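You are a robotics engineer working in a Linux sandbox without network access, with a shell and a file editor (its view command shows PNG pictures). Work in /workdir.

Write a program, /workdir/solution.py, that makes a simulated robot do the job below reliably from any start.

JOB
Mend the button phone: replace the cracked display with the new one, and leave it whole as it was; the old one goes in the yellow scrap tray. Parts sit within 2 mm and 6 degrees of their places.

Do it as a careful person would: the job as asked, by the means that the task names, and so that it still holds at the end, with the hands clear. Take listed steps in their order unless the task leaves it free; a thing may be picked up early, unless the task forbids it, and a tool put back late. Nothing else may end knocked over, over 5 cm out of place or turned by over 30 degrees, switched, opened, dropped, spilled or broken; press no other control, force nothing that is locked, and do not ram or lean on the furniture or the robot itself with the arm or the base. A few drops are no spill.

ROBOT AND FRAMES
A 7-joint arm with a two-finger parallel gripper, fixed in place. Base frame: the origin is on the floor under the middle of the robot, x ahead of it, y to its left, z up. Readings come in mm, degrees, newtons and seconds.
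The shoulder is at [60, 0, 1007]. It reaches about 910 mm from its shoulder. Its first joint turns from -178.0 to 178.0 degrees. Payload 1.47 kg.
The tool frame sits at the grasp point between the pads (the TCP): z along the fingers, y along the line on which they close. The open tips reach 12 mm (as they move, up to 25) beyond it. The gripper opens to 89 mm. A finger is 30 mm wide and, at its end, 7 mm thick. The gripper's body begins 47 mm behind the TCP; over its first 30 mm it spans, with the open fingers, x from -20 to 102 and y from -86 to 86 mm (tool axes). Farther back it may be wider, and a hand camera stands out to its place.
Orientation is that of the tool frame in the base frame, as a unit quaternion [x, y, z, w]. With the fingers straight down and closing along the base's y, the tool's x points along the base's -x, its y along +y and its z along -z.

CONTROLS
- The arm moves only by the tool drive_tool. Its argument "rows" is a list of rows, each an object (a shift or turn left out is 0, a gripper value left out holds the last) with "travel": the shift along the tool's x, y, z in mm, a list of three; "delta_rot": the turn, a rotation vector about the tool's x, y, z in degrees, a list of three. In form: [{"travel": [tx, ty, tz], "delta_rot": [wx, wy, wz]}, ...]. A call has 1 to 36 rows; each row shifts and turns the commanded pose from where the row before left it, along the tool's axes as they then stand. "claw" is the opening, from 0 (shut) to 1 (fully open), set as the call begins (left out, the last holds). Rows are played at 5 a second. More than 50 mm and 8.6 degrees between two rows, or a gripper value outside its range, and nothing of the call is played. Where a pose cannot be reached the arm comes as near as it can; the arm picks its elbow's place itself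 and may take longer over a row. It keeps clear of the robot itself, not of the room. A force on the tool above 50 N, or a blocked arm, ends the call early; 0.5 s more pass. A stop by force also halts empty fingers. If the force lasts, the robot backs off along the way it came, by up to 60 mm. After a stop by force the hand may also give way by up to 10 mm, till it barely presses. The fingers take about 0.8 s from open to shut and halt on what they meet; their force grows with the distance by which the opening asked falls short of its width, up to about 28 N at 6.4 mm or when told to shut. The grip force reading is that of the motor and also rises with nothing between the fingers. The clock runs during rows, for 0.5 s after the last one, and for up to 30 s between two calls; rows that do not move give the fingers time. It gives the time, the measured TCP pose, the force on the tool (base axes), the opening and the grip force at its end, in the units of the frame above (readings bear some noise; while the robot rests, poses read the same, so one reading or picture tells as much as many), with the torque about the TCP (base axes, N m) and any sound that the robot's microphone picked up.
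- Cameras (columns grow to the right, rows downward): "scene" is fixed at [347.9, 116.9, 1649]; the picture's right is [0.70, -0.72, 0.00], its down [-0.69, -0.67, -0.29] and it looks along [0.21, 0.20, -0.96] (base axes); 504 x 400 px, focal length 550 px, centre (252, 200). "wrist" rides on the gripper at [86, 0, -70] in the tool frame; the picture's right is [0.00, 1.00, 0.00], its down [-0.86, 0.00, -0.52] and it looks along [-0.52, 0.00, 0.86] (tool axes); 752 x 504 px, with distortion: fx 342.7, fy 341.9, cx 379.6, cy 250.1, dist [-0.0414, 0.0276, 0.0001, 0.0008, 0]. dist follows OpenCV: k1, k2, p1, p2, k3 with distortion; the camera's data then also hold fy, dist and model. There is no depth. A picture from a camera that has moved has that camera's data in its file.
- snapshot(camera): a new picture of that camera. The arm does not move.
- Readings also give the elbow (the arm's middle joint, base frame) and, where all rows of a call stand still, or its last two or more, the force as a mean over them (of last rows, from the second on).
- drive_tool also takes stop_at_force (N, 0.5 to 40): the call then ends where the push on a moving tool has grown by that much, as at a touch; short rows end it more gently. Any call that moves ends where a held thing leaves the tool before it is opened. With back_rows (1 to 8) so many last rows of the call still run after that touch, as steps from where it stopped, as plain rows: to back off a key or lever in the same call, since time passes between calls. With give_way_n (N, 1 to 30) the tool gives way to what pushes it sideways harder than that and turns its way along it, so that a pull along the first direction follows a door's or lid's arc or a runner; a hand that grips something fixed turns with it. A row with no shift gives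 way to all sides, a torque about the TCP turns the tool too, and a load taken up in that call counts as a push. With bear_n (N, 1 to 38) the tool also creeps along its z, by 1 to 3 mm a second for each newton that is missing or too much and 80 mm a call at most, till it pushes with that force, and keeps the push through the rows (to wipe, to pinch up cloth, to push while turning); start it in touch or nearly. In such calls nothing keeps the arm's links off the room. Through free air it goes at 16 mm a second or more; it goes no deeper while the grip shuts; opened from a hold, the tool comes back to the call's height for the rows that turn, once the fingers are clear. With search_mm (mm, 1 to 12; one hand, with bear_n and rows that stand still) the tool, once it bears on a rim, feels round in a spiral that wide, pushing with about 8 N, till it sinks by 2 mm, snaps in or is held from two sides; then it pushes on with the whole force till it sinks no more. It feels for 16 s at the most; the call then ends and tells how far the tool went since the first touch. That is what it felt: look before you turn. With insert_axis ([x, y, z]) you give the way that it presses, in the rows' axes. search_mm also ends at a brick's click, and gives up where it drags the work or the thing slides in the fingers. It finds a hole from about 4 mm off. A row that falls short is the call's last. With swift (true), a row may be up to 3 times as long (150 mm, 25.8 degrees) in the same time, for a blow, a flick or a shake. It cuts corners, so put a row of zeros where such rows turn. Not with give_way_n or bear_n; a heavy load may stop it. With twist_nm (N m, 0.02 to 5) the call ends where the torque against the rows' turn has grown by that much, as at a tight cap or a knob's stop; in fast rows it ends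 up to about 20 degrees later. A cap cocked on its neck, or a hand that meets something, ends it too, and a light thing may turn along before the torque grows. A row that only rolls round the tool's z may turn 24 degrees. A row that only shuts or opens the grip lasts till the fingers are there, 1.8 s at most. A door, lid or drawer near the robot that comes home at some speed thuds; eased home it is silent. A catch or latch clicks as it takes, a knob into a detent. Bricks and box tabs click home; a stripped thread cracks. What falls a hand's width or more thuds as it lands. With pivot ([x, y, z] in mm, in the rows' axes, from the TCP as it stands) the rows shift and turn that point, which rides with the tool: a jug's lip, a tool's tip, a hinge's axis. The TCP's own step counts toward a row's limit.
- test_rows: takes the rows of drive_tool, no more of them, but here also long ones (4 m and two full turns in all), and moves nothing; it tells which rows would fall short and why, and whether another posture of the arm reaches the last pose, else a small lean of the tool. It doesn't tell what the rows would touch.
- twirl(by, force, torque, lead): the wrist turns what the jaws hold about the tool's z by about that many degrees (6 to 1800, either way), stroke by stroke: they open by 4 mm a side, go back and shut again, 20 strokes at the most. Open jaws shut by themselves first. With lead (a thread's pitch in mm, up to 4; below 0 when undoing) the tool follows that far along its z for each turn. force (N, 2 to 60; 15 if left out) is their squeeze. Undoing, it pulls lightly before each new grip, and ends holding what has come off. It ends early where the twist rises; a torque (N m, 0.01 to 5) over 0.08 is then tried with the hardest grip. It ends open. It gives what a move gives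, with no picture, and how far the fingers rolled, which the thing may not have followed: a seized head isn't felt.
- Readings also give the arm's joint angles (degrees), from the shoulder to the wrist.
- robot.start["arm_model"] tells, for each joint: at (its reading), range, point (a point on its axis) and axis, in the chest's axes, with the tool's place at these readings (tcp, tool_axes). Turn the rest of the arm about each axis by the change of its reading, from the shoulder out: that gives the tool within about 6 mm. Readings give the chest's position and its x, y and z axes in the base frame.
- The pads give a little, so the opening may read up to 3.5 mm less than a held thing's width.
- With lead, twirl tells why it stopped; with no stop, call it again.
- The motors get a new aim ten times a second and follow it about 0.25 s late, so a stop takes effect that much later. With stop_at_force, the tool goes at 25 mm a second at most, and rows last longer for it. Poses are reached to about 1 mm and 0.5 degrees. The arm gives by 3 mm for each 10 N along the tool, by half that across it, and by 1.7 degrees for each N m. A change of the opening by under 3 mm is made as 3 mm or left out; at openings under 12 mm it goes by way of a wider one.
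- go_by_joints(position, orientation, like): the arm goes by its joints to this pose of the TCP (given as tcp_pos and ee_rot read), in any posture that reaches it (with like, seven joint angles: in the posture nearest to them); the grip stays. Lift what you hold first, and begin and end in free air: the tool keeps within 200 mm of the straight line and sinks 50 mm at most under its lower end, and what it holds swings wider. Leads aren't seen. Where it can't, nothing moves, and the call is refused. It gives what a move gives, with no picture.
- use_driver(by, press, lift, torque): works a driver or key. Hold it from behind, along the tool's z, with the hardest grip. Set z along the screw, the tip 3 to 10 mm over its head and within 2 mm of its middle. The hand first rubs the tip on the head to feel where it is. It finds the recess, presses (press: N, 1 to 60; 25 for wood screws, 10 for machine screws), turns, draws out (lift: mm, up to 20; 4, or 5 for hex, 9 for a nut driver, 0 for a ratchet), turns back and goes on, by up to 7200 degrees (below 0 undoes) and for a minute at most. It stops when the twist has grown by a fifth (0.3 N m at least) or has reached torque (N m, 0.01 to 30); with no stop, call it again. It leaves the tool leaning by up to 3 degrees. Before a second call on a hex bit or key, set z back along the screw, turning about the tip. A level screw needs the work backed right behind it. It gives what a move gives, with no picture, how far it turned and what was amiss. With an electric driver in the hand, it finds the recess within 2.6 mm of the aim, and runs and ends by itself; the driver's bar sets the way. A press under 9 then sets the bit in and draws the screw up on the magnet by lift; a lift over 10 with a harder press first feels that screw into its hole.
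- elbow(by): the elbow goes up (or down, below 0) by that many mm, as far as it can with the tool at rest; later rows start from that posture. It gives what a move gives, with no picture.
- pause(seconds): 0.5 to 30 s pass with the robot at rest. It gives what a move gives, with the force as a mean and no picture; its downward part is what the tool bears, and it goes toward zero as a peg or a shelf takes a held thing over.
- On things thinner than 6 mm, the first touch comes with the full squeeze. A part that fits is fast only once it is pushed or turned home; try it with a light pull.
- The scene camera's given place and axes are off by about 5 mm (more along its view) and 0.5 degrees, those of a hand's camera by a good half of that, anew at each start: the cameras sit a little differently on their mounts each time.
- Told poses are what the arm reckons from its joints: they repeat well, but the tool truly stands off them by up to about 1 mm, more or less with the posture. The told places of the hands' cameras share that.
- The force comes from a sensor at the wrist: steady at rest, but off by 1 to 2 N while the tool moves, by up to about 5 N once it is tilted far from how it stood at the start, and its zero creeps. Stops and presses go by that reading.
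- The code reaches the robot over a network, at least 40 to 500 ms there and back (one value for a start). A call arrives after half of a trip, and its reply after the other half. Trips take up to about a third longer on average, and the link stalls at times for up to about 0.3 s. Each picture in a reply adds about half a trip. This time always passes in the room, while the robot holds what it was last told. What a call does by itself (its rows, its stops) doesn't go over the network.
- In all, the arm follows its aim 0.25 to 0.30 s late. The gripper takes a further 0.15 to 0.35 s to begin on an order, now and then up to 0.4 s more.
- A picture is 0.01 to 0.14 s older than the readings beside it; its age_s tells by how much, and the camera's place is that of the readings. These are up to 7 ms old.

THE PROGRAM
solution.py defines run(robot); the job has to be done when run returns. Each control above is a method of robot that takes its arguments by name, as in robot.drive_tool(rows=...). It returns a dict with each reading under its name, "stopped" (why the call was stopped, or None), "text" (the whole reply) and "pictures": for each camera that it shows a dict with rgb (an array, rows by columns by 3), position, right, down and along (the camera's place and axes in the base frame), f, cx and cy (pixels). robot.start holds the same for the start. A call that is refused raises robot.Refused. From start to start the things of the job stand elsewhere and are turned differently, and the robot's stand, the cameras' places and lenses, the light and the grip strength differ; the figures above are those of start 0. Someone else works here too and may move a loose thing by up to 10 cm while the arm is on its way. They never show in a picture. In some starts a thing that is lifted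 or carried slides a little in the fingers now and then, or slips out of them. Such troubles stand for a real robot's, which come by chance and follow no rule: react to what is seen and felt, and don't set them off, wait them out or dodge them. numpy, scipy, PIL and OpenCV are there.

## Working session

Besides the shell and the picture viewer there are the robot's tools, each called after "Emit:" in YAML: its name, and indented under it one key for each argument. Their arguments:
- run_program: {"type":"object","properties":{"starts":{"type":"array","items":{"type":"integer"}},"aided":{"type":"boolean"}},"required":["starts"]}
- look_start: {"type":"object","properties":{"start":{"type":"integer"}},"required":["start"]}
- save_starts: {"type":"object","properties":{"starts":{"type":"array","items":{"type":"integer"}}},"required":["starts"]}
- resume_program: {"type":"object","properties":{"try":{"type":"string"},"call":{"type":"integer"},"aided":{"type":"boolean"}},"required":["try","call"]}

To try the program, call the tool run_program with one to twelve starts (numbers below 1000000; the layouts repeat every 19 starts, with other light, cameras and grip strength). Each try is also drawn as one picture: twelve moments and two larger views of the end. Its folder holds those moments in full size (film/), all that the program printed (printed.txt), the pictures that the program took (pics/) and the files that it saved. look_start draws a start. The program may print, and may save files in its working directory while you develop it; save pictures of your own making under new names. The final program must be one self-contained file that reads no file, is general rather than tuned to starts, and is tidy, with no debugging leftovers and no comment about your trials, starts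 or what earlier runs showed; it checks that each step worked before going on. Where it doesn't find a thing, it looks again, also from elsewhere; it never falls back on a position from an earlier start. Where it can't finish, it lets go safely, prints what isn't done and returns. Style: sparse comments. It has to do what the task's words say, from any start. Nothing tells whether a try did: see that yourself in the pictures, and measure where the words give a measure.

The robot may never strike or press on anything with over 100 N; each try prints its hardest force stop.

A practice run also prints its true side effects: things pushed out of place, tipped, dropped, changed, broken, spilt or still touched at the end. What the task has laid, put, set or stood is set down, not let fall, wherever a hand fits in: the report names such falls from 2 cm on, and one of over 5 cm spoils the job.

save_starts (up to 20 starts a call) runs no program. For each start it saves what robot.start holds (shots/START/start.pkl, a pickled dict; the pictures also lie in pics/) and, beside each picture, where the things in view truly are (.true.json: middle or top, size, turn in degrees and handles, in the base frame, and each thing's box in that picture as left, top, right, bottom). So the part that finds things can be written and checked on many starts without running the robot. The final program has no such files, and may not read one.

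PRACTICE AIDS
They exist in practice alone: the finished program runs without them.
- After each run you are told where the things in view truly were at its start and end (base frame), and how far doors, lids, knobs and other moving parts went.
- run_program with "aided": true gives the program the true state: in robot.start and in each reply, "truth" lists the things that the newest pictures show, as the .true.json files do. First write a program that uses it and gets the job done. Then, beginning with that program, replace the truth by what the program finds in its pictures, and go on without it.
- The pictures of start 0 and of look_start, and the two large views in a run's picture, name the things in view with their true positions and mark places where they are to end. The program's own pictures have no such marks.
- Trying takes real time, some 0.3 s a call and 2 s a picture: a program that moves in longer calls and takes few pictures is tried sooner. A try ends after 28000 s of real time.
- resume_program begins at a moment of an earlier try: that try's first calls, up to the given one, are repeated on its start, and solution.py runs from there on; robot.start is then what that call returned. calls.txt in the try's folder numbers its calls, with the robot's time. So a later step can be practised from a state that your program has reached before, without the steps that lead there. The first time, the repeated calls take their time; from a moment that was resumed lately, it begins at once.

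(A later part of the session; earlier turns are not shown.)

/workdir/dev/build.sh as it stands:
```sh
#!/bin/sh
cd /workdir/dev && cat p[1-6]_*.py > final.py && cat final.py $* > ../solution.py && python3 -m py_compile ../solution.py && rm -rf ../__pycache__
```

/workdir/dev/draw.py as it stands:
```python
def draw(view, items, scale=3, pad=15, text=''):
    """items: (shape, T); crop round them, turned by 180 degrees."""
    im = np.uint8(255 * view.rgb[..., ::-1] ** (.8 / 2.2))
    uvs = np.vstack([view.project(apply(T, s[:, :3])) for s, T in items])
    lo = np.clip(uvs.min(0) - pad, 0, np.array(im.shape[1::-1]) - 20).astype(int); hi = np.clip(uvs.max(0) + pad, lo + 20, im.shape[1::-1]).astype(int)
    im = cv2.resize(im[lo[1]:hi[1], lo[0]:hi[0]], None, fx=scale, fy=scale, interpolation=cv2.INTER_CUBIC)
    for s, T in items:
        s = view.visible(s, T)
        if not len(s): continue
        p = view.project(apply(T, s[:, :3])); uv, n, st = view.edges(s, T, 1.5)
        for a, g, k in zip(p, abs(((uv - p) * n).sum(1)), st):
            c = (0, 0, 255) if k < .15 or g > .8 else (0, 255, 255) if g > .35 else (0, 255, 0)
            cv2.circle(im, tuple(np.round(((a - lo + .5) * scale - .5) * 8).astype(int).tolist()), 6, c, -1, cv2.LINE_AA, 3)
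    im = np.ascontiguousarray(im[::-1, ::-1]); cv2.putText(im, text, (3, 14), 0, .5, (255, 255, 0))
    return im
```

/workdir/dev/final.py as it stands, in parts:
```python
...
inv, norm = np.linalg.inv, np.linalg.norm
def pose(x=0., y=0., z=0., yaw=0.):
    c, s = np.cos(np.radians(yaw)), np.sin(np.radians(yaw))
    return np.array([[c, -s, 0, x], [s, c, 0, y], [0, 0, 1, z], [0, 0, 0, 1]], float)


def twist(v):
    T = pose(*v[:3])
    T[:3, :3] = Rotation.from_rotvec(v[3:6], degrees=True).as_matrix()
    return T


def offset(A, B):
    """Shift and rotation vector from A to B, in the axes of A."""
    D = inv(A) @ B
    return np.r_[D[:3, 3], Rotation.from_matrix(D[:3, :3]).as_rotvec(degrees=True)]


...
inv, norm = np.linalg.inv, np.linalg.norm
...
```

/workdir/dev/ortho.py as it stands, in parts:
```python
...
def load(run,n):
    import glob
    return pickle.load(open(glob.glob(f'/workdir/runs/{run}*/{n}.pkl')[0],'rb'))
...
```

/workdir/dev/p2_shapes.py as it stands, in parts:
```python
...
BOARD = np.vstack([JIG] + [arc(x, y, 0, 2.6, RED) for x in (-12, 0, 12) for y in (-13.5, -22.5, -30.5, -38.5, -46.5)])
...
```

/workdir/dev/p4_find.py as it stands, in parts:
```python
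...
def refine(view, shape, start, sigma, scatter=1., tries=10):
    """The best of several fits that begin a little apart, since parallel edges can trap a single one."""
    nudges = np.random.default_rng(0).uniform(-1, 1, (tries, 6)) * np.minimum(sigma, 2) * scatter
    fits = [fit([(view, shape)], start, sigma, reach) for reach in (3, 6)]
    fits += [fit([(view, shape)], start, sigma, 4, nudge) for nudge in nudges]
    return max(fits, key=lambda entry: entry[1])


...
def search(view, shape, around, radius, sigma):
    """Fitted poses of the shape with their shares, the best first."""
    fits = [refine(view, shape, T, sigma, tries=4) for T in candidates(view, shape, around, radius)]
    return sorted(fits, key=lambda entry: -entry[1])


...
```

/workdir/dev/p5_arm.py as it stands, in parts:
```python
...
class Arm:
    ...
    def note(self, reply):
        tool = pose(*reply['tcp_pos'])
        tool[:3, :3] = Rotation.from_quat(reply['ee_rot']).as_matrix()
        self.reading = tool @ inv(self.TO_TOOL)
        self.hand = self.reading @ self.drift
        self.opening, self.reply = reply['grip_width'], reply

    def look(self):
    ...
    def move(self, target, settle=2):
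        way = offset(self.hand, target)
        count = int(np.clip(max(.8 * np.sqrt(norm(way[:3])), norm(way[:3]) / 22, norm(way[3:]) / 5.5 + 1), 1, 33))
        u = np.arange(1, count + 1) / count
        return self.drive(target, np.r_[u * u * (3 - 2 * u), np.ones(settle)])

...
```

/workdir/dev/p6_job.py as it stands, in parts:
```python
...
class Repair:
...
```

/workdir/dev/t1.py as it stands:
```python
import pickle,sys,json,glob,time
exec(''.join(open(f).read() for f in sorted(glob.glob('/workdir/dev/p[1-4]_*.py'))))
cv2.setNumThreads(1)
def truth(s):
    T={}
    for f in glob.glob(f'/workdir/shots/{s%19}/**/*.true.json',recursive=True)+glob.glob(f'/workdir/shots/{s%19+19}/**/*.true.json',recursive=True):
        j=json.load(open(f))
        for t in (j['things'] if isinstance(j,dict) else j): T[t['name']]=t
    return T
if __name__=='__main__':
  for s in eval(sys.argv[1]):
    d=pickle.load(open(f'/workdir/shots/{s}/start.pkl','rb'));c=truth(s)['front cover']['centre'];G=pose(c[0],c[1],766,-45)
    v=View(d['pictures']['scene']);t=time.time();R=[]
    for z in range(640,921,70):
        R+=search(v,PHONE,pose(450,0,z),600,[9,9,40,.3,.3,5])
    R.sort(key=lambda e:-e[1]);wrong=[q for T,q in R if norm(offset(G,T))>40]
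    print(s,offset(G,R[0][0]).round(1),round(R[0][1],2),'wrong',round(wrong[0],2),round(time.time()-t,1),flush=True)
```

```bash
cd /workdir/runs/010_start0; sed -n '570,640p' log.txt | grep -v -E "JIG|travel" | cut -c1-130 | sed -E 's/ J \[.*\]//'; grep -n "truth keypad" log.txt | tail -3;  sed -n '1100,1122p' log.txt | cut -c1-150| sed -E 's/ J \[.*\]//'
```

```text
   v121 align/misfit/watch KEYPAD 0.78 [-0.17 -28.22 3.22 -0.04 0.13 0.31] hand [0.00 0.11 -25.57 -0.08 0.18 -0.19] 
      MISFIT [-0.35 0.90 3.29 0.01 0.31 0.24]
343 443s put_in/align [-0.5 -28.7 27.9 0.1 -0.1 0.5] F [0.5 -0.2 -0.7] w 39.9 13.3
344 445s put_in [-0.3 -28.7 25.1 0.0 -0.0 0.5] F [0.7 -0.1 -0.5] w 39.9 13.3 TOUCH
      truth keypad [0.3 -26.7 5.9 -0.1] 0
   v122 put_in/misfit/watch KEYPAD 0.73 [-0.25 -28.26 -0.72 -0.17 0.24 0.17] hand [0.00 0.35 -25.71 -0.19 0.28 -0.28] 
      MISFIT [-0.19 0.43 -0.41 -0.12 0.42 0.19]
346 447s put_in/release [-0.3 -28.5 25.2 0.1 -0.1 0.5] F [0.6 -0.2 -0.6] w 50.4 0.1
347 448s put_in/release/rise [-0.2 -28.9 45.3 0.1 -0.1 0.5] F [0.5 -0.4 -0.6] w 50.4 0.0
348 450s put_in/find [-0.2 -28.9 45.3 0.1 -0.1 0.5] F [0.6 -0.4 -0.5] w 62.4 0.1
   v123 put_in/find KEYPAD 0.89 [-0.38 -28.92 0.02 -0.11 -0.18 0.27] hand [0.01 -0.70 -45.31 0.36 -0.15 0.26] 
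351 453s put_in/pick/find [-0.3 -27.8 45.3 -0.6 0.4 0.0] F [0.4 -0.3 -0.5] w 71.2 0.1
   v124 put_in/pick/find COVER 0.89 [-93.38 -130.15 -25.95 -0.26 -0.10 -0.15] hand [0.55 0.54 -72.04 -0.35 -0.04 -0.15] 
354 458s put_in/pick [-94.0 -130.8 46.1 0.1 -0.1 0.0] F [0.5 -0.1 -0.7] w 59.2 0.1
355 459s put_in/pick [-93.1 -129.6 43.9 0.1 -0.1 0.0] F [0.6 -0.3 -0.7] w 59.2 0.1
356 462s put_in/pick [-93.0 -129.5 5.0 0.1 -0.1 0.0] F [0.5 -0.1 -0.6] w 59.2 0.0
   v125 put_in/pick COVER 0.79 [-93.51 -130.06 -25.85 -0.22 -0.04 -0.10] hand [-0.61 -0.61 -31.10 -0.28 0.02 -0.11] 
358 464s put_in/pick [-94.1 -130.1 3.6 0.1 -0.1 0.0] F [0.4 -0.1 -0.7] w 59.2 0.1
359 465s put_in/pick [-92.9 -130.1 0.3 0.1 -0.1 0.0] F [0.3 -0.3 -0.7] w 59.2 0.0
   v126 put_in/pick COVER 0.76 [-93.59 -130.31 -25.98 -0.21 0.10 -0.08] hand [-0.75 0.17 -25.87 -0.30 0.16 -0.09] 
361 467s put_in/pick [-92.9 -130.5 -0.0 0.1 -0.1 0.0] F [0.1 -0.2 -0.5] w 48.7 22.8
362 469s put_in/pick [-92.7 -130.5 4.5 0.1 -0.1 0.0] F [0.5 -0.2 -0.8] w 48.7 22.3
      truth front cover [-91.7 -131.2 -14.0 -0.0] 0
   v127 put_in/pick/watch COVER 0.71 [-92.79 -129.83 -21.29 -0.18 0.17 -0.07] hand [0.06 0.52 -26.17 -0.26 0.22 -0.07] 
      truth new display [1.0 19.4 3.0 -0.0] 1
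      truth display bezel [1.7 24.3 4.0 -1.0] 1
      truth keypad [1.0 -25.9 7.0 -1.0] 2
      truth front cover [-39.3 -11.0 16.0 -2.0] 6
   v128 put_in/carry/watch COVER 0.50 [-40.52 0.91 8.50 -1.84 3.53 -2.14] hand [-0.37 2.10 -28.78 -0.76 0.24 -3.43] 
   v128 put_in/carry/watch COVER 0.76 [-41.11 -9.38 8.68 -2.09 5.47 -2.16] hand [-1.19 -8.17 -28.82 -0.99 2.18 -3.44] 
      truth new display [0.3 20.1 3.0 -0.0] 0
      truth display bezel [0.3 24.3 3.0 -0.0] 0
      truth keypad [20.8 -44.3 8.0 63.0] 13
      truth front cover [1.0 -13.2 22.0 -0.0] 7
   v129 align/misfit/watch COVER 0.35 [-0.58 -11.12 12.07 -2.37 2.73 -1.94] hand [-0.63 -11.20 -26.68 -2.68 2.44 -1.82] 
   v129 align/misfit/watch COVER 0.74 [0.56 -12.42 14.28 -5.46 -4.22 -0.52] hand [0.50 -12.47 -24.46 -5.77 -4.50 -0.39] 
      MISFIT [0.28 -14.99 17.54 -5.58 -4.60 -0.68]
368 478s put_in/align [40.0 9.9 30.5 6.8 1.5 -1.3] F [0.3 0.0 -0.8] w 49.6 23.0
      truth display bezel [0.1 21.7 3.5 -0.2] 0
      truth earpiece [0.2 44.3 6.5 -0.2] 0
      truth keypad [52.2 -54.8 -14.5 82.8] 12
      truth front cover [0.8 -1.6 11.5 -0.2] 0
   v130 align/misfit/watch COVER 0.76 [-0.00 -0.08 4.05 -0.16 -0.19 -0.06] hand [0.51 -12.50 -24.52 -5.76 -4.63 -0.37] 
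      MISFIT [0.44 2.13 8.00 -0.31 -0.58 0.13]
370 480s put_in/align [1.5 10.1 27.0 5.6 4.4 0.5] F [0.1 -0.2 -0.6] w 49.6 22.8
      truth front cover [1.9 -1.6 8.8 -0.0] 0
   v131 align/misfit/watch COVER 0.71 [0.27 0.20 1.18 0.06 0.16 0.19] hand [0.44 -12.33 -24.52 -5.51 -4.27 -0.29] 
      MISFIT [0.38 0.43 4.95 -0.06 -0.24 0.21]
372 481s put_in/align [0.9 9.3 27.2 5.6 4.4 0.5] F [0.4 -0.1 -0.8] w 49.6 23.0
      truth front cover [0.5 -2.8 8.8 -0.0] 0
   v132 align/misfit/watch COVER 0.75 [-0.50 -0.62 2.20 -0.05 0.06 0.15] hand [0.48 -12.39 -24.55 -5.64 -4.35 -0.34] 
      MISFIT [-0.61 -0.71 5.87 -0.18 -0.31 0.17]
374 483s put_in/align [1.6 10.1 29.0 5.6 4.4 0.5] F [0.3 0.0 -0.7] w 49.6 23.0
      truth front cover [1.8 -1.5 9.7 -0.0] 0
   v133 align/misfit/watch COVER 0.76 [0.35 0.39 2.89 -0.20 -0.18 0.07] hand [0.53 -12.45 -24.56 -5.76 -4.60 -0.38] 
      MISFIT [0.43 0.31 6.72 -0.32 -0.56 0.10]
376 485s put_in/align [1.7 10.4 27.3 5.6 4.4 0.5] F [0.3 -0.1 -0.8] w 49.6 22.7
      truth front cover [1.8 -1.6 8.8 -0.0] 0
   v134 align/misfit/watch COVER 0.74 [0.17 0.12 1.75 -0.20 -0.16 0.14] hand [0.50 -12.49 -24.52 -5.77 -4.59 -0.34] 
602:      truth keypad [1.0 -25.9 7.0 -1.0] 2
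608:      truth keypad [20.8 -44.3 8.0 63.0] 13
617:      truth keypad [52.2 -54.8 -14.5 82.8] 12
      truth front cover [1.1 -2.0 9.0 -0.0] 0
   v225 align/misfit/watch COVER 0.70 [-0.01 0.29 1.12 -0.09 -0.34 -0.02] hand [0.07 0.13 -26.17 -0.29 -0.34 -0.07] 
   v225 align/misfit/watch COVER 0.70 [0.00 0.30 1.11 -0.08 -0.40 -0.02] hand [0.08 0.14 -26.18 -0.28 -0.40 -0.07] 
   v225 put_in/align/misfit JIG 0.50 [0.15 0.30 -0.18 -0.00 -0.01 -0.00] hand [0.23 0.14 -27.47 -0.20 -0.01 -0.06] 
      MISFIT [-0.09 0.02 5.02 -0.20 -0.78 0.01]
578 742s put_in [-0.4 -0.2 23.5 0.1 0.2 0.1] F [1.0 0.2 -1.2] w 48.7 22.5 TOUCH
      truth front cover [0.3 -1.6 5.1 -0.0] 0
   v226 put_in/misfit/watch COVER 0.75 [-0.35 -0.35 -2.80 -0.07 -0.38 -0.04] hand [0.09 0.19 -26.24 -0.25 -0.39 -0.10] 
   v226 put_in/misfit JIG 0.54 [-0.19 -0.41 0.00 0.01 -0.01 -0.00] hand [0.25 0.13 -23.43 -0.17 -0.02 -0.06] 
      MISFIT [-0.08 0.07 0.92 -0.20 -0.76 -0.01]
580 747s put_in [0.1 0.4 23.2 0.3 -0.0 0.1] F [-4.8 -2.8 13.8] w 48.7 22.5
      truth front cover [1.2 -0.5 4.1 -0.0] 0
   v227 put_in/misfit/watch COVER 0.77 [0.17 0.94 -3.09 0.03 -0.32 -0.08] hand [0.11 0.20 -26.26 -0.23 -0.44 -0.11] 
   v227 put_in/misfit JIG 0.51 [0.03 0.18 0.01 -0.02 0.00 0.03] hand [-0.03 -0.54 -23.16 -0.28 -0.11 -0.01] 
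      MISFIT [0.22 0.77 0.63 -0.07 -0.71 -0.08]
582 750s put_in/release [0.0 0.2 23.4 0.2 0.2 0.0] F [0.6 0.0 -1.4] w 59.2 0.0
583 751s put_in/release/rise [0.0 -0.5 35.4 0.2 0.2 0.0] F [0.8 0.0 -1.4] w 59.2 0.0
584 753s put_in/find [0.0 -0.5 35.3 0.2 0.2 0.0] F [0.8 0.0 -1.4] w 71.2 0.0
585 754s put_in/find/travel [0.5 0.7 46.3 0.2 0.2 0.0] F [0.7 0.0 -1.4] w 71.2 0.1
      truth front cover [0.4 -1.4 5.1 -0.0] 0
   v228 put_in/find COVER 0.92 [0.10 -0.09 -2.58 -0.17 -0.12 -0.03] hand [-0.28 -0.95 -49.02 -0.37 -0.13 -0.06] 
587 757s travel [0.9 0.9 170.6 0.3 -0.1 0.0] F [0.7 0.1 -1.3] w 71.2 0.0
588 760s travel [-1.0 -99.7 169.5 -0.2 -0.1 0.0] F [0.8 -0.2 -1.2] w 71.2 0.2
```

```bash
cd /workdir/runs/010_start0; grep -E "^(363|364|365|366) " log.txt; grep -E "^[0-9]+ [0-9]+s put_in \[" log.txt | tail -32 | cut -c1-100 | head -12; cd ../../dev; python3 rv.py 010 2.2 4 10:COVER 10:JIG 12 226:COVER 16:KEYPAD 122:KEYPAD 43 93:BEZEL 2>&1 | tail -1
```

```text
364 470s put_in/carry/travel [-93.0 -130.8 39.7 0.1 -0.0 0.0] F [0.4 -0.1 -0.7] w 48.7 21.9 J [-23 133 168]
365 474s put_in/carry/travel [-38.5 -0.8 37.3 -1.0 3.4 1.2] F [-38.2 20.5 7.0] w 50.8 27.0 J [-18 97 157]
448 562s put_in [1.4 9.6 24.2 5.9 4.3 -0.0] F [0.8 0.6 -0.1] w 49.6 22.8 J [-16 100 150] TOUCH
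450 567s put_in [1.7 10.0 22.5 6.0 4.3 0.0] F [-0.5 -0.3 11.1] w 49.6 22.9 J [-16 100 150]
452 568s put_in [1.4 9.8 22.9 5.9 4.2 0.0] F [3.7 2.0 2.0] w 49.6 22.9 J [-16 100 150]
454 570s put_in [1.5 9.9 22.9 5.8 4.1 0.0] F [3.4 2.5 -0.6] w 49.6 22.3 J [-16 100 150] TOUCH
456 575s put_in [1.4 9.7 22.8 6.1 4.2 0.1] F [0.6 0.7 12.2] w 49.6 23.0 J [-16 100 150]
458 576s put_in [1.4 9.8 22.8 6.1 4.2 -0.0] F [5.6 3.5 2.3] w 49.6 23.0 J [-16 100 150]
460 578s put_in [1.2 9.8 22.9 6.1 4.1 0.1] F [3.7 2.9 -0.3] w 49.6 23.2 J [-16 100 150] TOUCH
462 583s put_in [1.3 9.7 22.8 6.0 4.3 0.1] F [0.1 0.4 12.2] w 49.6 23.0 J [-16 100 150]
464 585s put_in [1.2 10.1 22.9 6.0 4.4 0.0] F [6.2 2.8 2.2] w 49.6 22.9 J [-16 100 150]
466 587s put_in [1.1 9.7 22.8 6.1 4.4 0.1] F [4.7 2.3 -0.8] w 49.6 22.8 J [-16 100 150] TOUCH
468 591s put_in [1.0 9.6 22.8 6.5 4.1 0.1] F [3.4 1.6 11.0] w 49.6 22.9 J [-16 100 150]
470 593s put_in [1.0 9.6 22.9 6.5 4.1 0.1] F [8.8 4.5 1.1] w 49.6 23.2 J [-16 100 150]
```

View /workdir/pics/a.png

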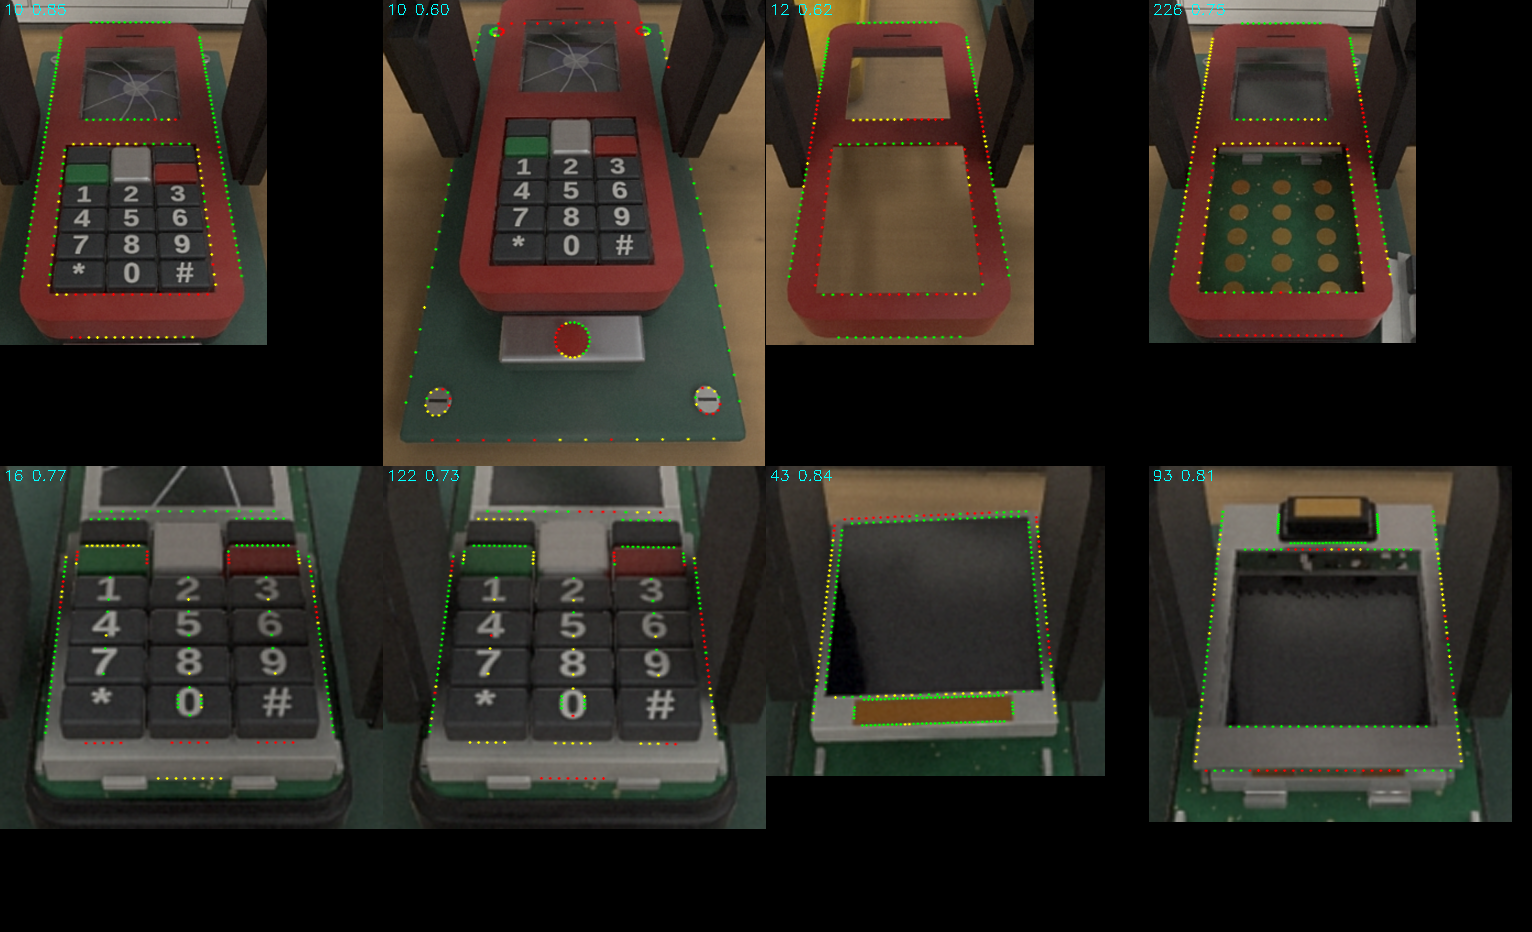

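```bash
cd /workdir/dev && cat > e7.py <<'EOF'

import pickle
def run(robot):
    job = Repair(robot); a = job.arm
    P = pose(564.3, 310.9, 764.8, -45)
    a.mount = a.told_mount @ twist([0.41, -0.01, 8.58, 0.08, 0.15, -0.10])
    a.move(P @ pose(0, 20, 45)); a.move(P @ pose(0, 20, 36), 4)
    P, q = search(a.look(), BOARD, P, 10, (3, 3, 3, .3, .3, 1))[0]
    def meas():
        v = a.look(); T, q = refine(v, BOARD, P, (1, 1, 1, .03, .03, .1), tries=1)
        return np.r_[offset(T, a.hand), offset(P, a.hand)[:3], offset(P, a.reading)[:3], a.reply['joint angles']]
    rng = np.random.default_rng(1); out = []
    def rows(steps, **k):
        a.note(robot.drive_tool(rows=[{'travel': (a.TO_TOOL[:3, :3].T @ np.array(s, float)).tolist()} for s in steps], **k))
    m = meas(); Z = [np.zeros(3)]
    for kind in 'ABCDEFG':
        for i in range(16):
            d = np.r_[rng.uniform(-.8, .8, 2) - .2 * (m[:2] - [0, 20]), 0]; s = -1 if m[2] > 36 else 1; z = np.array([0, 0, s])
            if kind == 'A': d = d + 1.3 * z; rows([d] + Z * 3)
            if kind == 'B': d = d + 3.3 * z; rows([d / 3] * 3, stop_at_force=4)
            if kind == 'C': d = d * 0 + 3 * z; rows([d / 6] * 6, stop_at_force=4)
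            if kind == 'D': rows([[0, 0, 2.5], d - [0, 0, 2.5]] + Z * 2)
            if kind == 'E': rows([[1.5, 1.5, 1.5], d - [1.5, 1.5, 1.5]] + Z * 2)
            if kind == 'F': d = d + 12 * z; rows([d / 4] * 4, stop_at_force=4)
            if kind == 'G': d = d * 0 + 1.3 * z; rows([d] + Z * 3)
            m1 = meas(); m2 = m1
            if i < 4: a.note(robot.pause(seconds=2)); m2 = meas()
            out.append((kind, d, m, m1, m2, a.reply['text'])); m = m2
    pickle.dump(out, open('motion.pkl', 'wb'))
EOF
./build.sh e7.py
```

```text
(no output)
```

Emit:
resume_program:
  try: "010_start0"
  call: 141

```text
start 0: the program crashed; ended at 217 s after 0 calls; force stops 0; side effects: none; picture: runs/011_start0/film.png
truly, at the start (base frame, mm): new display middle [689.0, 223.0, 753.0], turned -58.0 degrees; display bezel middle [582.0, 327.0, 769.0], turned -45.0 degrees; keypad middle [546.0, 292.0, 771.0], turned -45.0 degrees; front cover middle [564.0, 310.0, 768.0], turned -45.0 degrees; cracked display middle [579.0, 324.0, 768.0], turned -45.0 degrees; yellow scrap tray top [451.0, 423.0, 744.0], turned -45.0 degrees; scrap tray middle [451.0, 423.0, 751.0], turned -45.0 degrees; display rest middle [663.0, 162.0, 745.0], turned -58.0 degrees
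truly, at the end (base frame, mm): new display middle [689.0, 223.0, 753.0], turned -58.0 degrees; display bezel middle [457.0, 227.0, 742.0], turned -45.0 degrees; earpiece middle [473.0, 243.0, 745.0], turned -45.0 degrees; keypad middle [492.0, 157.0, 745.0], turned -45.0 degrees; front cover middle [406.0, 283.0, 746.0], turned -45.0 degrees; cracked display middle [454.0, 426.0, 746.0], turned -45.0 degrees; yellow scrap tray top [451.0, 423.0, 744.0], turned -45.0 degrees; scrap tray middle [451.0, 423.0, 751.0], turned -45.0 degrees; button phone leaflet middle [678.0, 492.0, 873.0], turned -46.0 degrees; display rest middle [663.0, 162.0, 745.0], turned -58.0 degrees
Traceback (most recent call last):
  File "solution.py", line 720, in run
    job = Repair(robot); a = job.arm
  File "solution.py", line 418, in __init__
    self.robot, self.arm = robot, Arm(robot)
                                  ~~~^^^^^^^
  File "solution.py", line 330, in __init__
    self.mount = self.told_mount = inv(self.hand) @ told_camera(robot.start['pictures']['wrist'])
                                                                ~~~~~~~~~~~~~~~~~~~~~~~^^^^^^^^^
KeyError: 'wrist'
```

```bash
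cd /workdir/dev && sed -i "s/told_camera(robot.start\['pictures'\]\['wrist'\])/told_camera(robot.snapshot(camera='wrist')['pictures']['wrist'])/" p5_arm.py && ./build.sh e7.py
```

```text
(no output)
```

Emit:
resume_program:
  try: "010_start0"
  call: 141

```text
start 0: the program ran to its end; ended at 490 s after 285 calls; force stops 0; side effects: none; picture: runs/012_start0/film.png
truly, at the start (base frame, mm): new display middle [689.0, 223.0, 753.0], turned -58.0 degrees; display bezel middle [582.0, 327.0, 769.0], turned -45.0 degrees; keypad middle [546.0, 292.0, 771.0], turned -45.0 degrees; front cover middle [564.0, 310.0, 768.0], turned -45.0 degrees; cracked display middle [579.0, 324.0, 768.0], turned -45.0 degrees; yellow scrap tray top [451.0, 423.0, 744.0], turned -45.0 degrees; scrap tray middle [451.0, 423.0, 751.0], turned -45.0 degrees; display rest middle [663.0, 162.0, 745.0], turned -58.0 degrees
truly, at the end (base frame, mm): new display middle [689.0, 223.0, 753.0], turned -58.0 degrees; display bezel middle [457.0, 227.0, 742.0], turned -45.0 degrees; earpiece middle [473.0, 243.0, 745.0], turned -45.0 degrees; keypad middle [492.0, 157.0, 745.0], turned -45.0 degrees; front cover middle [406.0, 283.0, 746.0], turned -45.0 degrees; cracked display middle [454.0, 426.0, 746.0], turned -45.0 degrees; scrap tray middle [451.0, 423.0, 751.0], turned -45.0 degrees; button phone leaflet middle [678.0, 492.0, 873.0], turned -46.0 degrees; display rest middle [663.0, 162.0, 745.0], turned -58.0 degrees; round cell middle [834.0, 95.0, 776.0], turned -45.0 degrees; round cell middle [808.0, 68.0, 776.0], turned -45.0 degrees; round cell middle [860.0, 69.0, 776.0], turned -45.0 degrees; round cell middle [833.0, 42.0, 776.0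], turned -45.0 degrees; torch lens middle [738.0, -19.0, 746.0], turned -45.0 degrees; round cell middle [885.0, 44.0, 776.0], turned -45.0 degrees; cell rack middle [872.0, 30.0, 749.0], turned -45.0 degrees
```

```bash
cd /workdir && cat > dev/mo.py <<'EOF'
import pickle,glob,numpy as np
np.set_printoptions(precision=2,suppress=True,linewidth=200)
O=pickle.load(open(sorted(glob.glob('/workdir/runs/*/motion.pkl'))[-1],'rb'))
for k in sorted({o[0] for o in O}):
    R=[o for o in O if o[0]==k];d=np.array([o[1] for o in R]);g=np.array([o[3][:3]-o[2][:3] for o in R]);e=g-d
    print(k,'err rms',np.sqrt((e**2).mean(0)),'gain',(g*d).sum(0)/((d*d).sum(0)+1e-9),'cum sd',np.cumsum(e,0).std(0),'vs dz',(e*np.sign(d[:,2:])).mean(0),'pause',abs(np.array([o[4][:3]-o[3][:3] for o in R])).max(0))
M=np.array([o[3] for o in O]);print('cam-vision',(M[:,6:9]-M[:,:3]).std(0),'reading-vision',(M[:,9:12]-M[:,:3]).std(0))
for o in O[:16]: print(o[1],o[3][:3]-o[2][:3],o[3][3:6],o[3][12:]-o[2][12:])
EOF
python3 dev/mo.py
```

```text
A err rms [0.36 0.36 0.33] gain [1.13 0.93 0.75] cum sd [0.3  0.23 0.25] vs dz [ 0.01 -0.01 -0.33] pause [0.03 0.03 0.12]
B err rms [0.43 0.47 0.34] gain [1.4  1.07 1.03] cum sd [0.28 0.37 0.23] vs dz [-0.06  0.01  0.09] pause [0.16 0.14 0.21]
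C err rms [0.03 0.07 0.45] gain [0.   0.   0.97] cum sd [0.04 0.1  0.32] vs dz [ 0.01  0.01 -0.09] pause [0.04 0.06 0.15]
D err rms [0.37 0.31 0.38] gain [0.28 1.21 0.  ] cum sd [0.26 0.23 0.28] vs dz [0. 0. 0.] pause [0.01 0.09 0.05]
E err rms [0.33 0.29 0.44] gain [0.97 1.22 0.  ] cum sd [0.18 0.19 0.27] vs dz [0. 0. 0.] pause [0.03 0.07 0.08]
F err rms [0.37 0.29 0.46] gain [1.01 0.7  1.01] cum sd [0.28 0.33 0.34] vs dz [0.12 0.01 0.15] pause [0.16 0.25 0.39]
G err rms [0.03 0.04 0.28] gain [0.   0.   0.79] cum sd [0.02 0.04 0.15] vs dz [-0.02  0.04 -0.28] pause [0.05 0.03 0.09]
cam-vision [0.1  0.1  0.12] reading-vision [0.13 0.12 0.1 ]
[ 0.08  0.9  -1.3 ] [ 0.04  0.95 -0.9 ] [0.26 0.   0.14] [-0.1  0.3  0.1 -0.3  0.   0.1  0.1]
[-0.52  0.7   1.3 ] [0.   0.99 0.88] [0.24 0.   0.16] [ 0.   0.1  0.  -0.4  0.   0.2  0. ]
[-0.25 -0.34 -1.3 ] [ 0.01 -0.96 -0.94] [0.25 0.01 0.14] [ 0.  -0.1  0.   0.4  0.  -0.2  0. ]
[ 0.58 -0.16  1.3 ] [-0.    0.03  0.97] [0.27 0.01 0.15] [ 0.  -0.1  0.  -0.1  0.   0.1  0. ]
[ 0.13 -0.78 -1.3 ] [ 0.01 -0.85 -0.98] [0.27 0.01 0.15] [ 0.1  0.   0.   0.3  0.  -0.3 -0.1]
[0.45 0.21 1.3 ] [1.   0.02 0.89] [0.25 0.01 0.14] [-0.1 -0.1 -0.1 -0.1  0.   0.2  0. ]
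[-0.43  0.61  1.3 ] [0.02 0.92 0.97] [0.24 0.01 0.13] [ 0.   0.1  0.  -0.3 -0.1  0.2  0. ]
[-0.47 -0.11 -1.3 ] [-0.98  0.01 -0.97] [0.26 0.03 0.14] [ 0.   0.1  0.1  0.1  0.1 -0.1  0.1]
[-0.55 -0.19  1.3 ] [-1.04  0.05  1.04] [0.24 0.01 0.15] [ 0.2 -0.2 -0.1  0.  -0.1  0.1  0.1]
[-0.23 -0.43 -1.3 ] [ 0.   -0.96 -0.93] [0.26 0.01 0.14] [ 0.  -0.1  0.   0.4  0.  -0.3 -0.1]
[ 0.65 -0.21 -1.3 ] [ 0.99 -0.01 -1.06] [0.26 0.01 0.14] [-0.1  0.2  0.1 -0.1  0.1 -0.1 -0.1]
[0.02 0.91 1.3 ] [-0.02  0.93  0.93] [0.24 0.01 0.14] [-0.1  0.1  0.  -0.3  0.   0.3  0.1]
[0.79 0.32 1.3 ] [0.99 0.07 1.08] [0.26 0.02 0.14] [ 0.  -0.1 -0.1 -0.1 -0.1  0.1 -0.1]
[-0.08 -0.41 -1.3 ] [-0.03 -0.06 -1.05] [0.27 0.01 0.14] [-0.1  0.1  0.1  0.   0.1 -0.1  0. ]
[-0.69  0.71  1.3 ] [-1.    0.07  1.01] [0.25 0.01 0.15] [ 0.2 -0.1 -0.1  0.1 -0.1  0.1  0.1]
[ 0.08 -0.67 -1.3 ] [ 0.01 -0.04 -0.98] [0.24 0.01 0.14] [-0.1  0.1  0.1  0.   0.1 -0.1  0. ]
```

```bash
cd /workdir/dev && python3 - <<'EOF'
s=open('e7.py').read()
i=s.index("    m = meas(); Z");j=s.index("            m1 = meas()")
s=s[:i]+'''    def path(poses):
        poses = [np.eye(4)] + [inv(a.TO_TOOL) @ p @ a.TO_TOOL for p in poses]
        st = [offset(p, q) for p, q in zip(poses, poses[1:])]
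        a.note(robot.drive_tool(rows=[{'travel': s[:3].tolist(), 'delta_rot': s[3:].tolist()} for s in st]))
    m = meas()
    for kind in 'HIJK':
        for i in range(12):
            d6 = np.r_[rng.uniform(-.8, .8, 3) - .2 * (m[:3] - [0, 20, 36]), 0, 0, 0]; d = d6[:3]
            if kind == 'H': path([pose(4, 4, 4)] + [twist(d6)] * 3)
            if kind in 'IJK': d6[5] = rng.uniform(-.4, .4)
            if kind in 'JK': d6[3:5] = rng.uniform(-.4, .4, 2)
            T = twist(d6)
            if kind == 'I': path([T @ pose(3, -3, 3, 1.5)] + [T] * 3)
            if kind == 'J': path([T @ twist([3, -3, 3, 1.5, 1.5, 1.5])] + [T] * 3)
            if kind == 'K': path([T @ twist([2.4, -2.4, 2.4, 1.2, 1.2, 1.2])] + [T] * 2)
            d = d6
'''+s[j:]
open('e7.py','w').write(s)
s=open('mo.py').read()
s=s.replace("o[3][:3]-o[2][:3] for","o[3][:6]-o[2][:6] for").replace("if o[0]==k]","if o[0]==k][1:]").replace(",'vs dz',(e*np.sign(d[:,2:])).mean(0)","").replace("O[:16]","O[:0]")
open('mo.py','w').write(s)
EOF
./build.sh e7.py
```

```text
(no output)
```

Emit:
resume_program:
  try: "010_start0"
  call: 141

```text
start 0: the program ran to its end; ended at 344 s after 133 calls; force stops 0; side effects: none; picture: runs/013_start0/film.png
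truly, at the start (base frame, mm): new display middle [689.0, 223.0, 753.0], turned -58.0 degrees; display bezel middle [582.0, 327.0, 769.0], turned -45.0 degrees; keypad middle [546.0, 292.0, 771.0], turned -45.0 degrees; front cover middle [564.0, 310.0, 768.0], turned -45.0 degrees; cracked display middle [579.0, 324.0, 768.0], turned -45.0 degrees; yellow scrap tray top [451.0, 423.0, 744.0], turned -45.0 degrees; scrap tray middle [451.0, 423.0, 751.0], turned -45.0 degrees; display rest middle [663.0, 162.0, 745.0], turned -58.0 degrees
truly, at the end (base frame, mm): new display middle [689.0, 223.0, 753.0], turned -58.0 degrees; display bezel middle [457.0, 227.0, 742.0], turned -45.0 degrees; earpiece middle [473.0, 243.0, 745.0], turned -45.0 degrees; keypad middle [492.0, 157.0, 745.0], turned -45.0 degrees; front cover middle [406.0, 283.0, 746.0], turned -45.0 degrees; cracked display middle [454.0, 426.0, 746.0], turned -45.0 degrees; scrap tray middle [451.0, 423.0, 751.0], turned -45.0 degrees; button phone leaflet middle [678.0, 492.0, 873.0], turned -46.0 degrees; display rest middle [663.0, 162.0, 745.0], turned -58.0 degrees; round cell middle [834.0, 95.0, 776.0], turned -45.0 degrees; round cell middle [808.0, 68.0, 776.0], turned -45.0 degrees; round cell middle [860.0, 69.0, 776.0], turned -45.0 degrees; round cell middle [833.0, 42.0, 776.0], turned -45.0 degrees; torch lens middle [738.0, -19.0, 746.0], turned -45.0 degrees; round cell middle [885.0, 44.0, 776.0], turned -45.0 degrees; cell rack middle [872.0, 30.0, 749.0], turned -45.0 degrees
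```

```bash
cd /workdir && python3 dev/mo.py
```

```text
H err rms [0.42 0.34 0.29 0.01 0.01 0.02] gain [0.68 0.76 1.   0.   0.   0.  ] cum sd [0.25 0.24 0.21 0.01 0.01 0.01] pause [0.11 0.06 0.03]
I err rms [0.4  0.37 0.26 0.04 0.06 0.16] gain [1.3  0.78 1.17 0.   0.   1.09] cum sd [0.28 0.32 0.15 0.03 0.07 0.11] pause [0.05 0.06 0.1 ]
J err rms [0.35 0.21 0.33 0.12 0.11 0.17] gain [0.57 1.07 1.14 0.89 1.08 0.91] cum sd [0.23 0.13 0.26 0.09 0.11 0.12] pause [0.05 0.07 0.07]
K err rms [0.3  0.46 0.3  0.18 0.22 0.18] gain [0.86 1.69 1.32 1.   0.46 1.04] cum sd [0.22 0.25 0.29 0.12 0.13 0.13] pause [0.09 0.13 0.09]
cam-vision [0.12 0.11 0.13] reading-vision [0.13 0.12 0.09]
```

```bash
cd /workdir && python3 - <<'EOF'
import pickle,glob,numpy as np
np.set_printoptions(precision=2,suppress=True,linewidth=200)
O=pickle.load(open(sorted(glob.glob('/workdir/runs/*/motion.pkl'))[-1],'rb'))
for o in O[:7]+O[12:19]+O[24:29]: print(o[0],o[1],o[3][:6]-o[2][:6])
O=pickle.load(open(sorted(glob.glob('/workdir/runs/*/motion.pkl'))[-2],'rb'))
for o in O[16:20]+O[80:86]: print(o[0],o[1],o[3][:3]-o[2][:3])
EOF
```

```text
H [ 0.08  0.9  -0.57  0.    0.    0.  ] [ 0.24  1.01 -0.6  -0.01 -0.02  0.  ]
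H [ 0.72 -0.33 -0.02  0.    0.    0.  ] [ 0.36 -0.56 -0.02  0.    0.01  0.03]
H [ 0.43 -0.08  0.19  0.    0.    0.  ] [ 0.62 -0.2  -0.15 -0.01 -0.02  0.02]
H [-0.97  0.51  0.2   0.    0.    0.  ] [-0.82  0.83  0.23 -0.01  0.   -0.02]
H [-0.32  0.38 -0.23  0.    0.    0.  ] [-0.56 -0.34  0.32  0.01  0.01  0.  ]
H [-0.01 -0.59 -0.13  0.    0.    0.  ] [ 0.38  0.07 -0.39  0.01 -0.   -0.02]
H [-0.49 -0.4   0.5   0.    0.    0.  ] [-0.71 -0.46  0.47  0.    0.    0.04]
I [-0.73  0.22 -0.47  0.    0.   -0.35] [-0.75  0.55 -0.65  0.01 -0.02 -0.22]
I [ 0.38  0.62 -0.12  0.    0.   -0.19] [ 0.61  0.49 -0.12 -0.03 -0.   -0.27]
I [ 0.57 -0.01 -0.22  0.    0.    0.2 ] [ 0.82  0.61 -0.13 -0.07  0.   -0.04]
I [-0.69  0.37  0.1   0.    0.    0.23] [-0.59 -0.1   0.07  0.05 -0.05  0.34]
I [-0.51  0.37 -0.7   0.    0.   -0.33] [-0.74  0.51 -0.73  0.   -0.02 -0.26]
I [ 0.7   0.36  0.54  0.    0.   -0.02] [ 0.62 -0.07  0.88 -0.03 -0.02  0.2 ]
I [-0.35 -0.99 -0.    0.    0.    0.18] [-0.57 -0.64 -0.39  0.05 -0.03 -0.01]
J [ 0.2  -0.87  0.4  -0.1  -0.15 -0.27] [ 0.3  -1.37  0.23 -0.04 -0.17 -0.21]
J [-0.09 -0.41 -0.33 -0.19 -0.06 -0.4 ] [ 0.01 -0.12 -0.12 -0.11 -0.02 -0.22]
J [-1.03  0.35 -0.33  0.12 -0.06  0.18] [-0.9   0.21 -0.11  0.05  0.05 -0.03]
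J [ 0.36  0.31  0.36  0.03 -0.24 -0.13] [ 0.42  0.12  0.4   0.14 -0.35  0.18]
J [ 0.48 -0.32 -0.59 -0.19  0.21 -0.34] [ 0.11 -0.01 -1.18 -0.38  0.12 -0.61]
B [ 0.25  0.39 -3.3 ] [-0.03  0.1  -3.24]
B [0.23 0.59 3.3 ] [1.13 0.93 3.13]
B [-0.88 -0.21  3.3 ] [-1.32 -1.12  3.15]
B [ 0.05 -0.76 -3.3 ] [ 0.01 -0.92 -3.43]
F [  0.04   0.58 -12.  ] [ -0.03   0.16 -11.61]
F [ 0.42  0.09 12.  ] [-0.02  0.16 11.3 ]
F [ 0.26 -0.55 12.  ] [ 1.1  -0.28 11.99]
F [ -0.15   0.54 -12.  ] [ -0.17   0.26 -12.33]
F [-0.46  0.51 12.  ] [-0.32  0.39 12.13]
F [  0.5   -0.57 -12.  ] [ -0.14  -0.2  -12.46]
```

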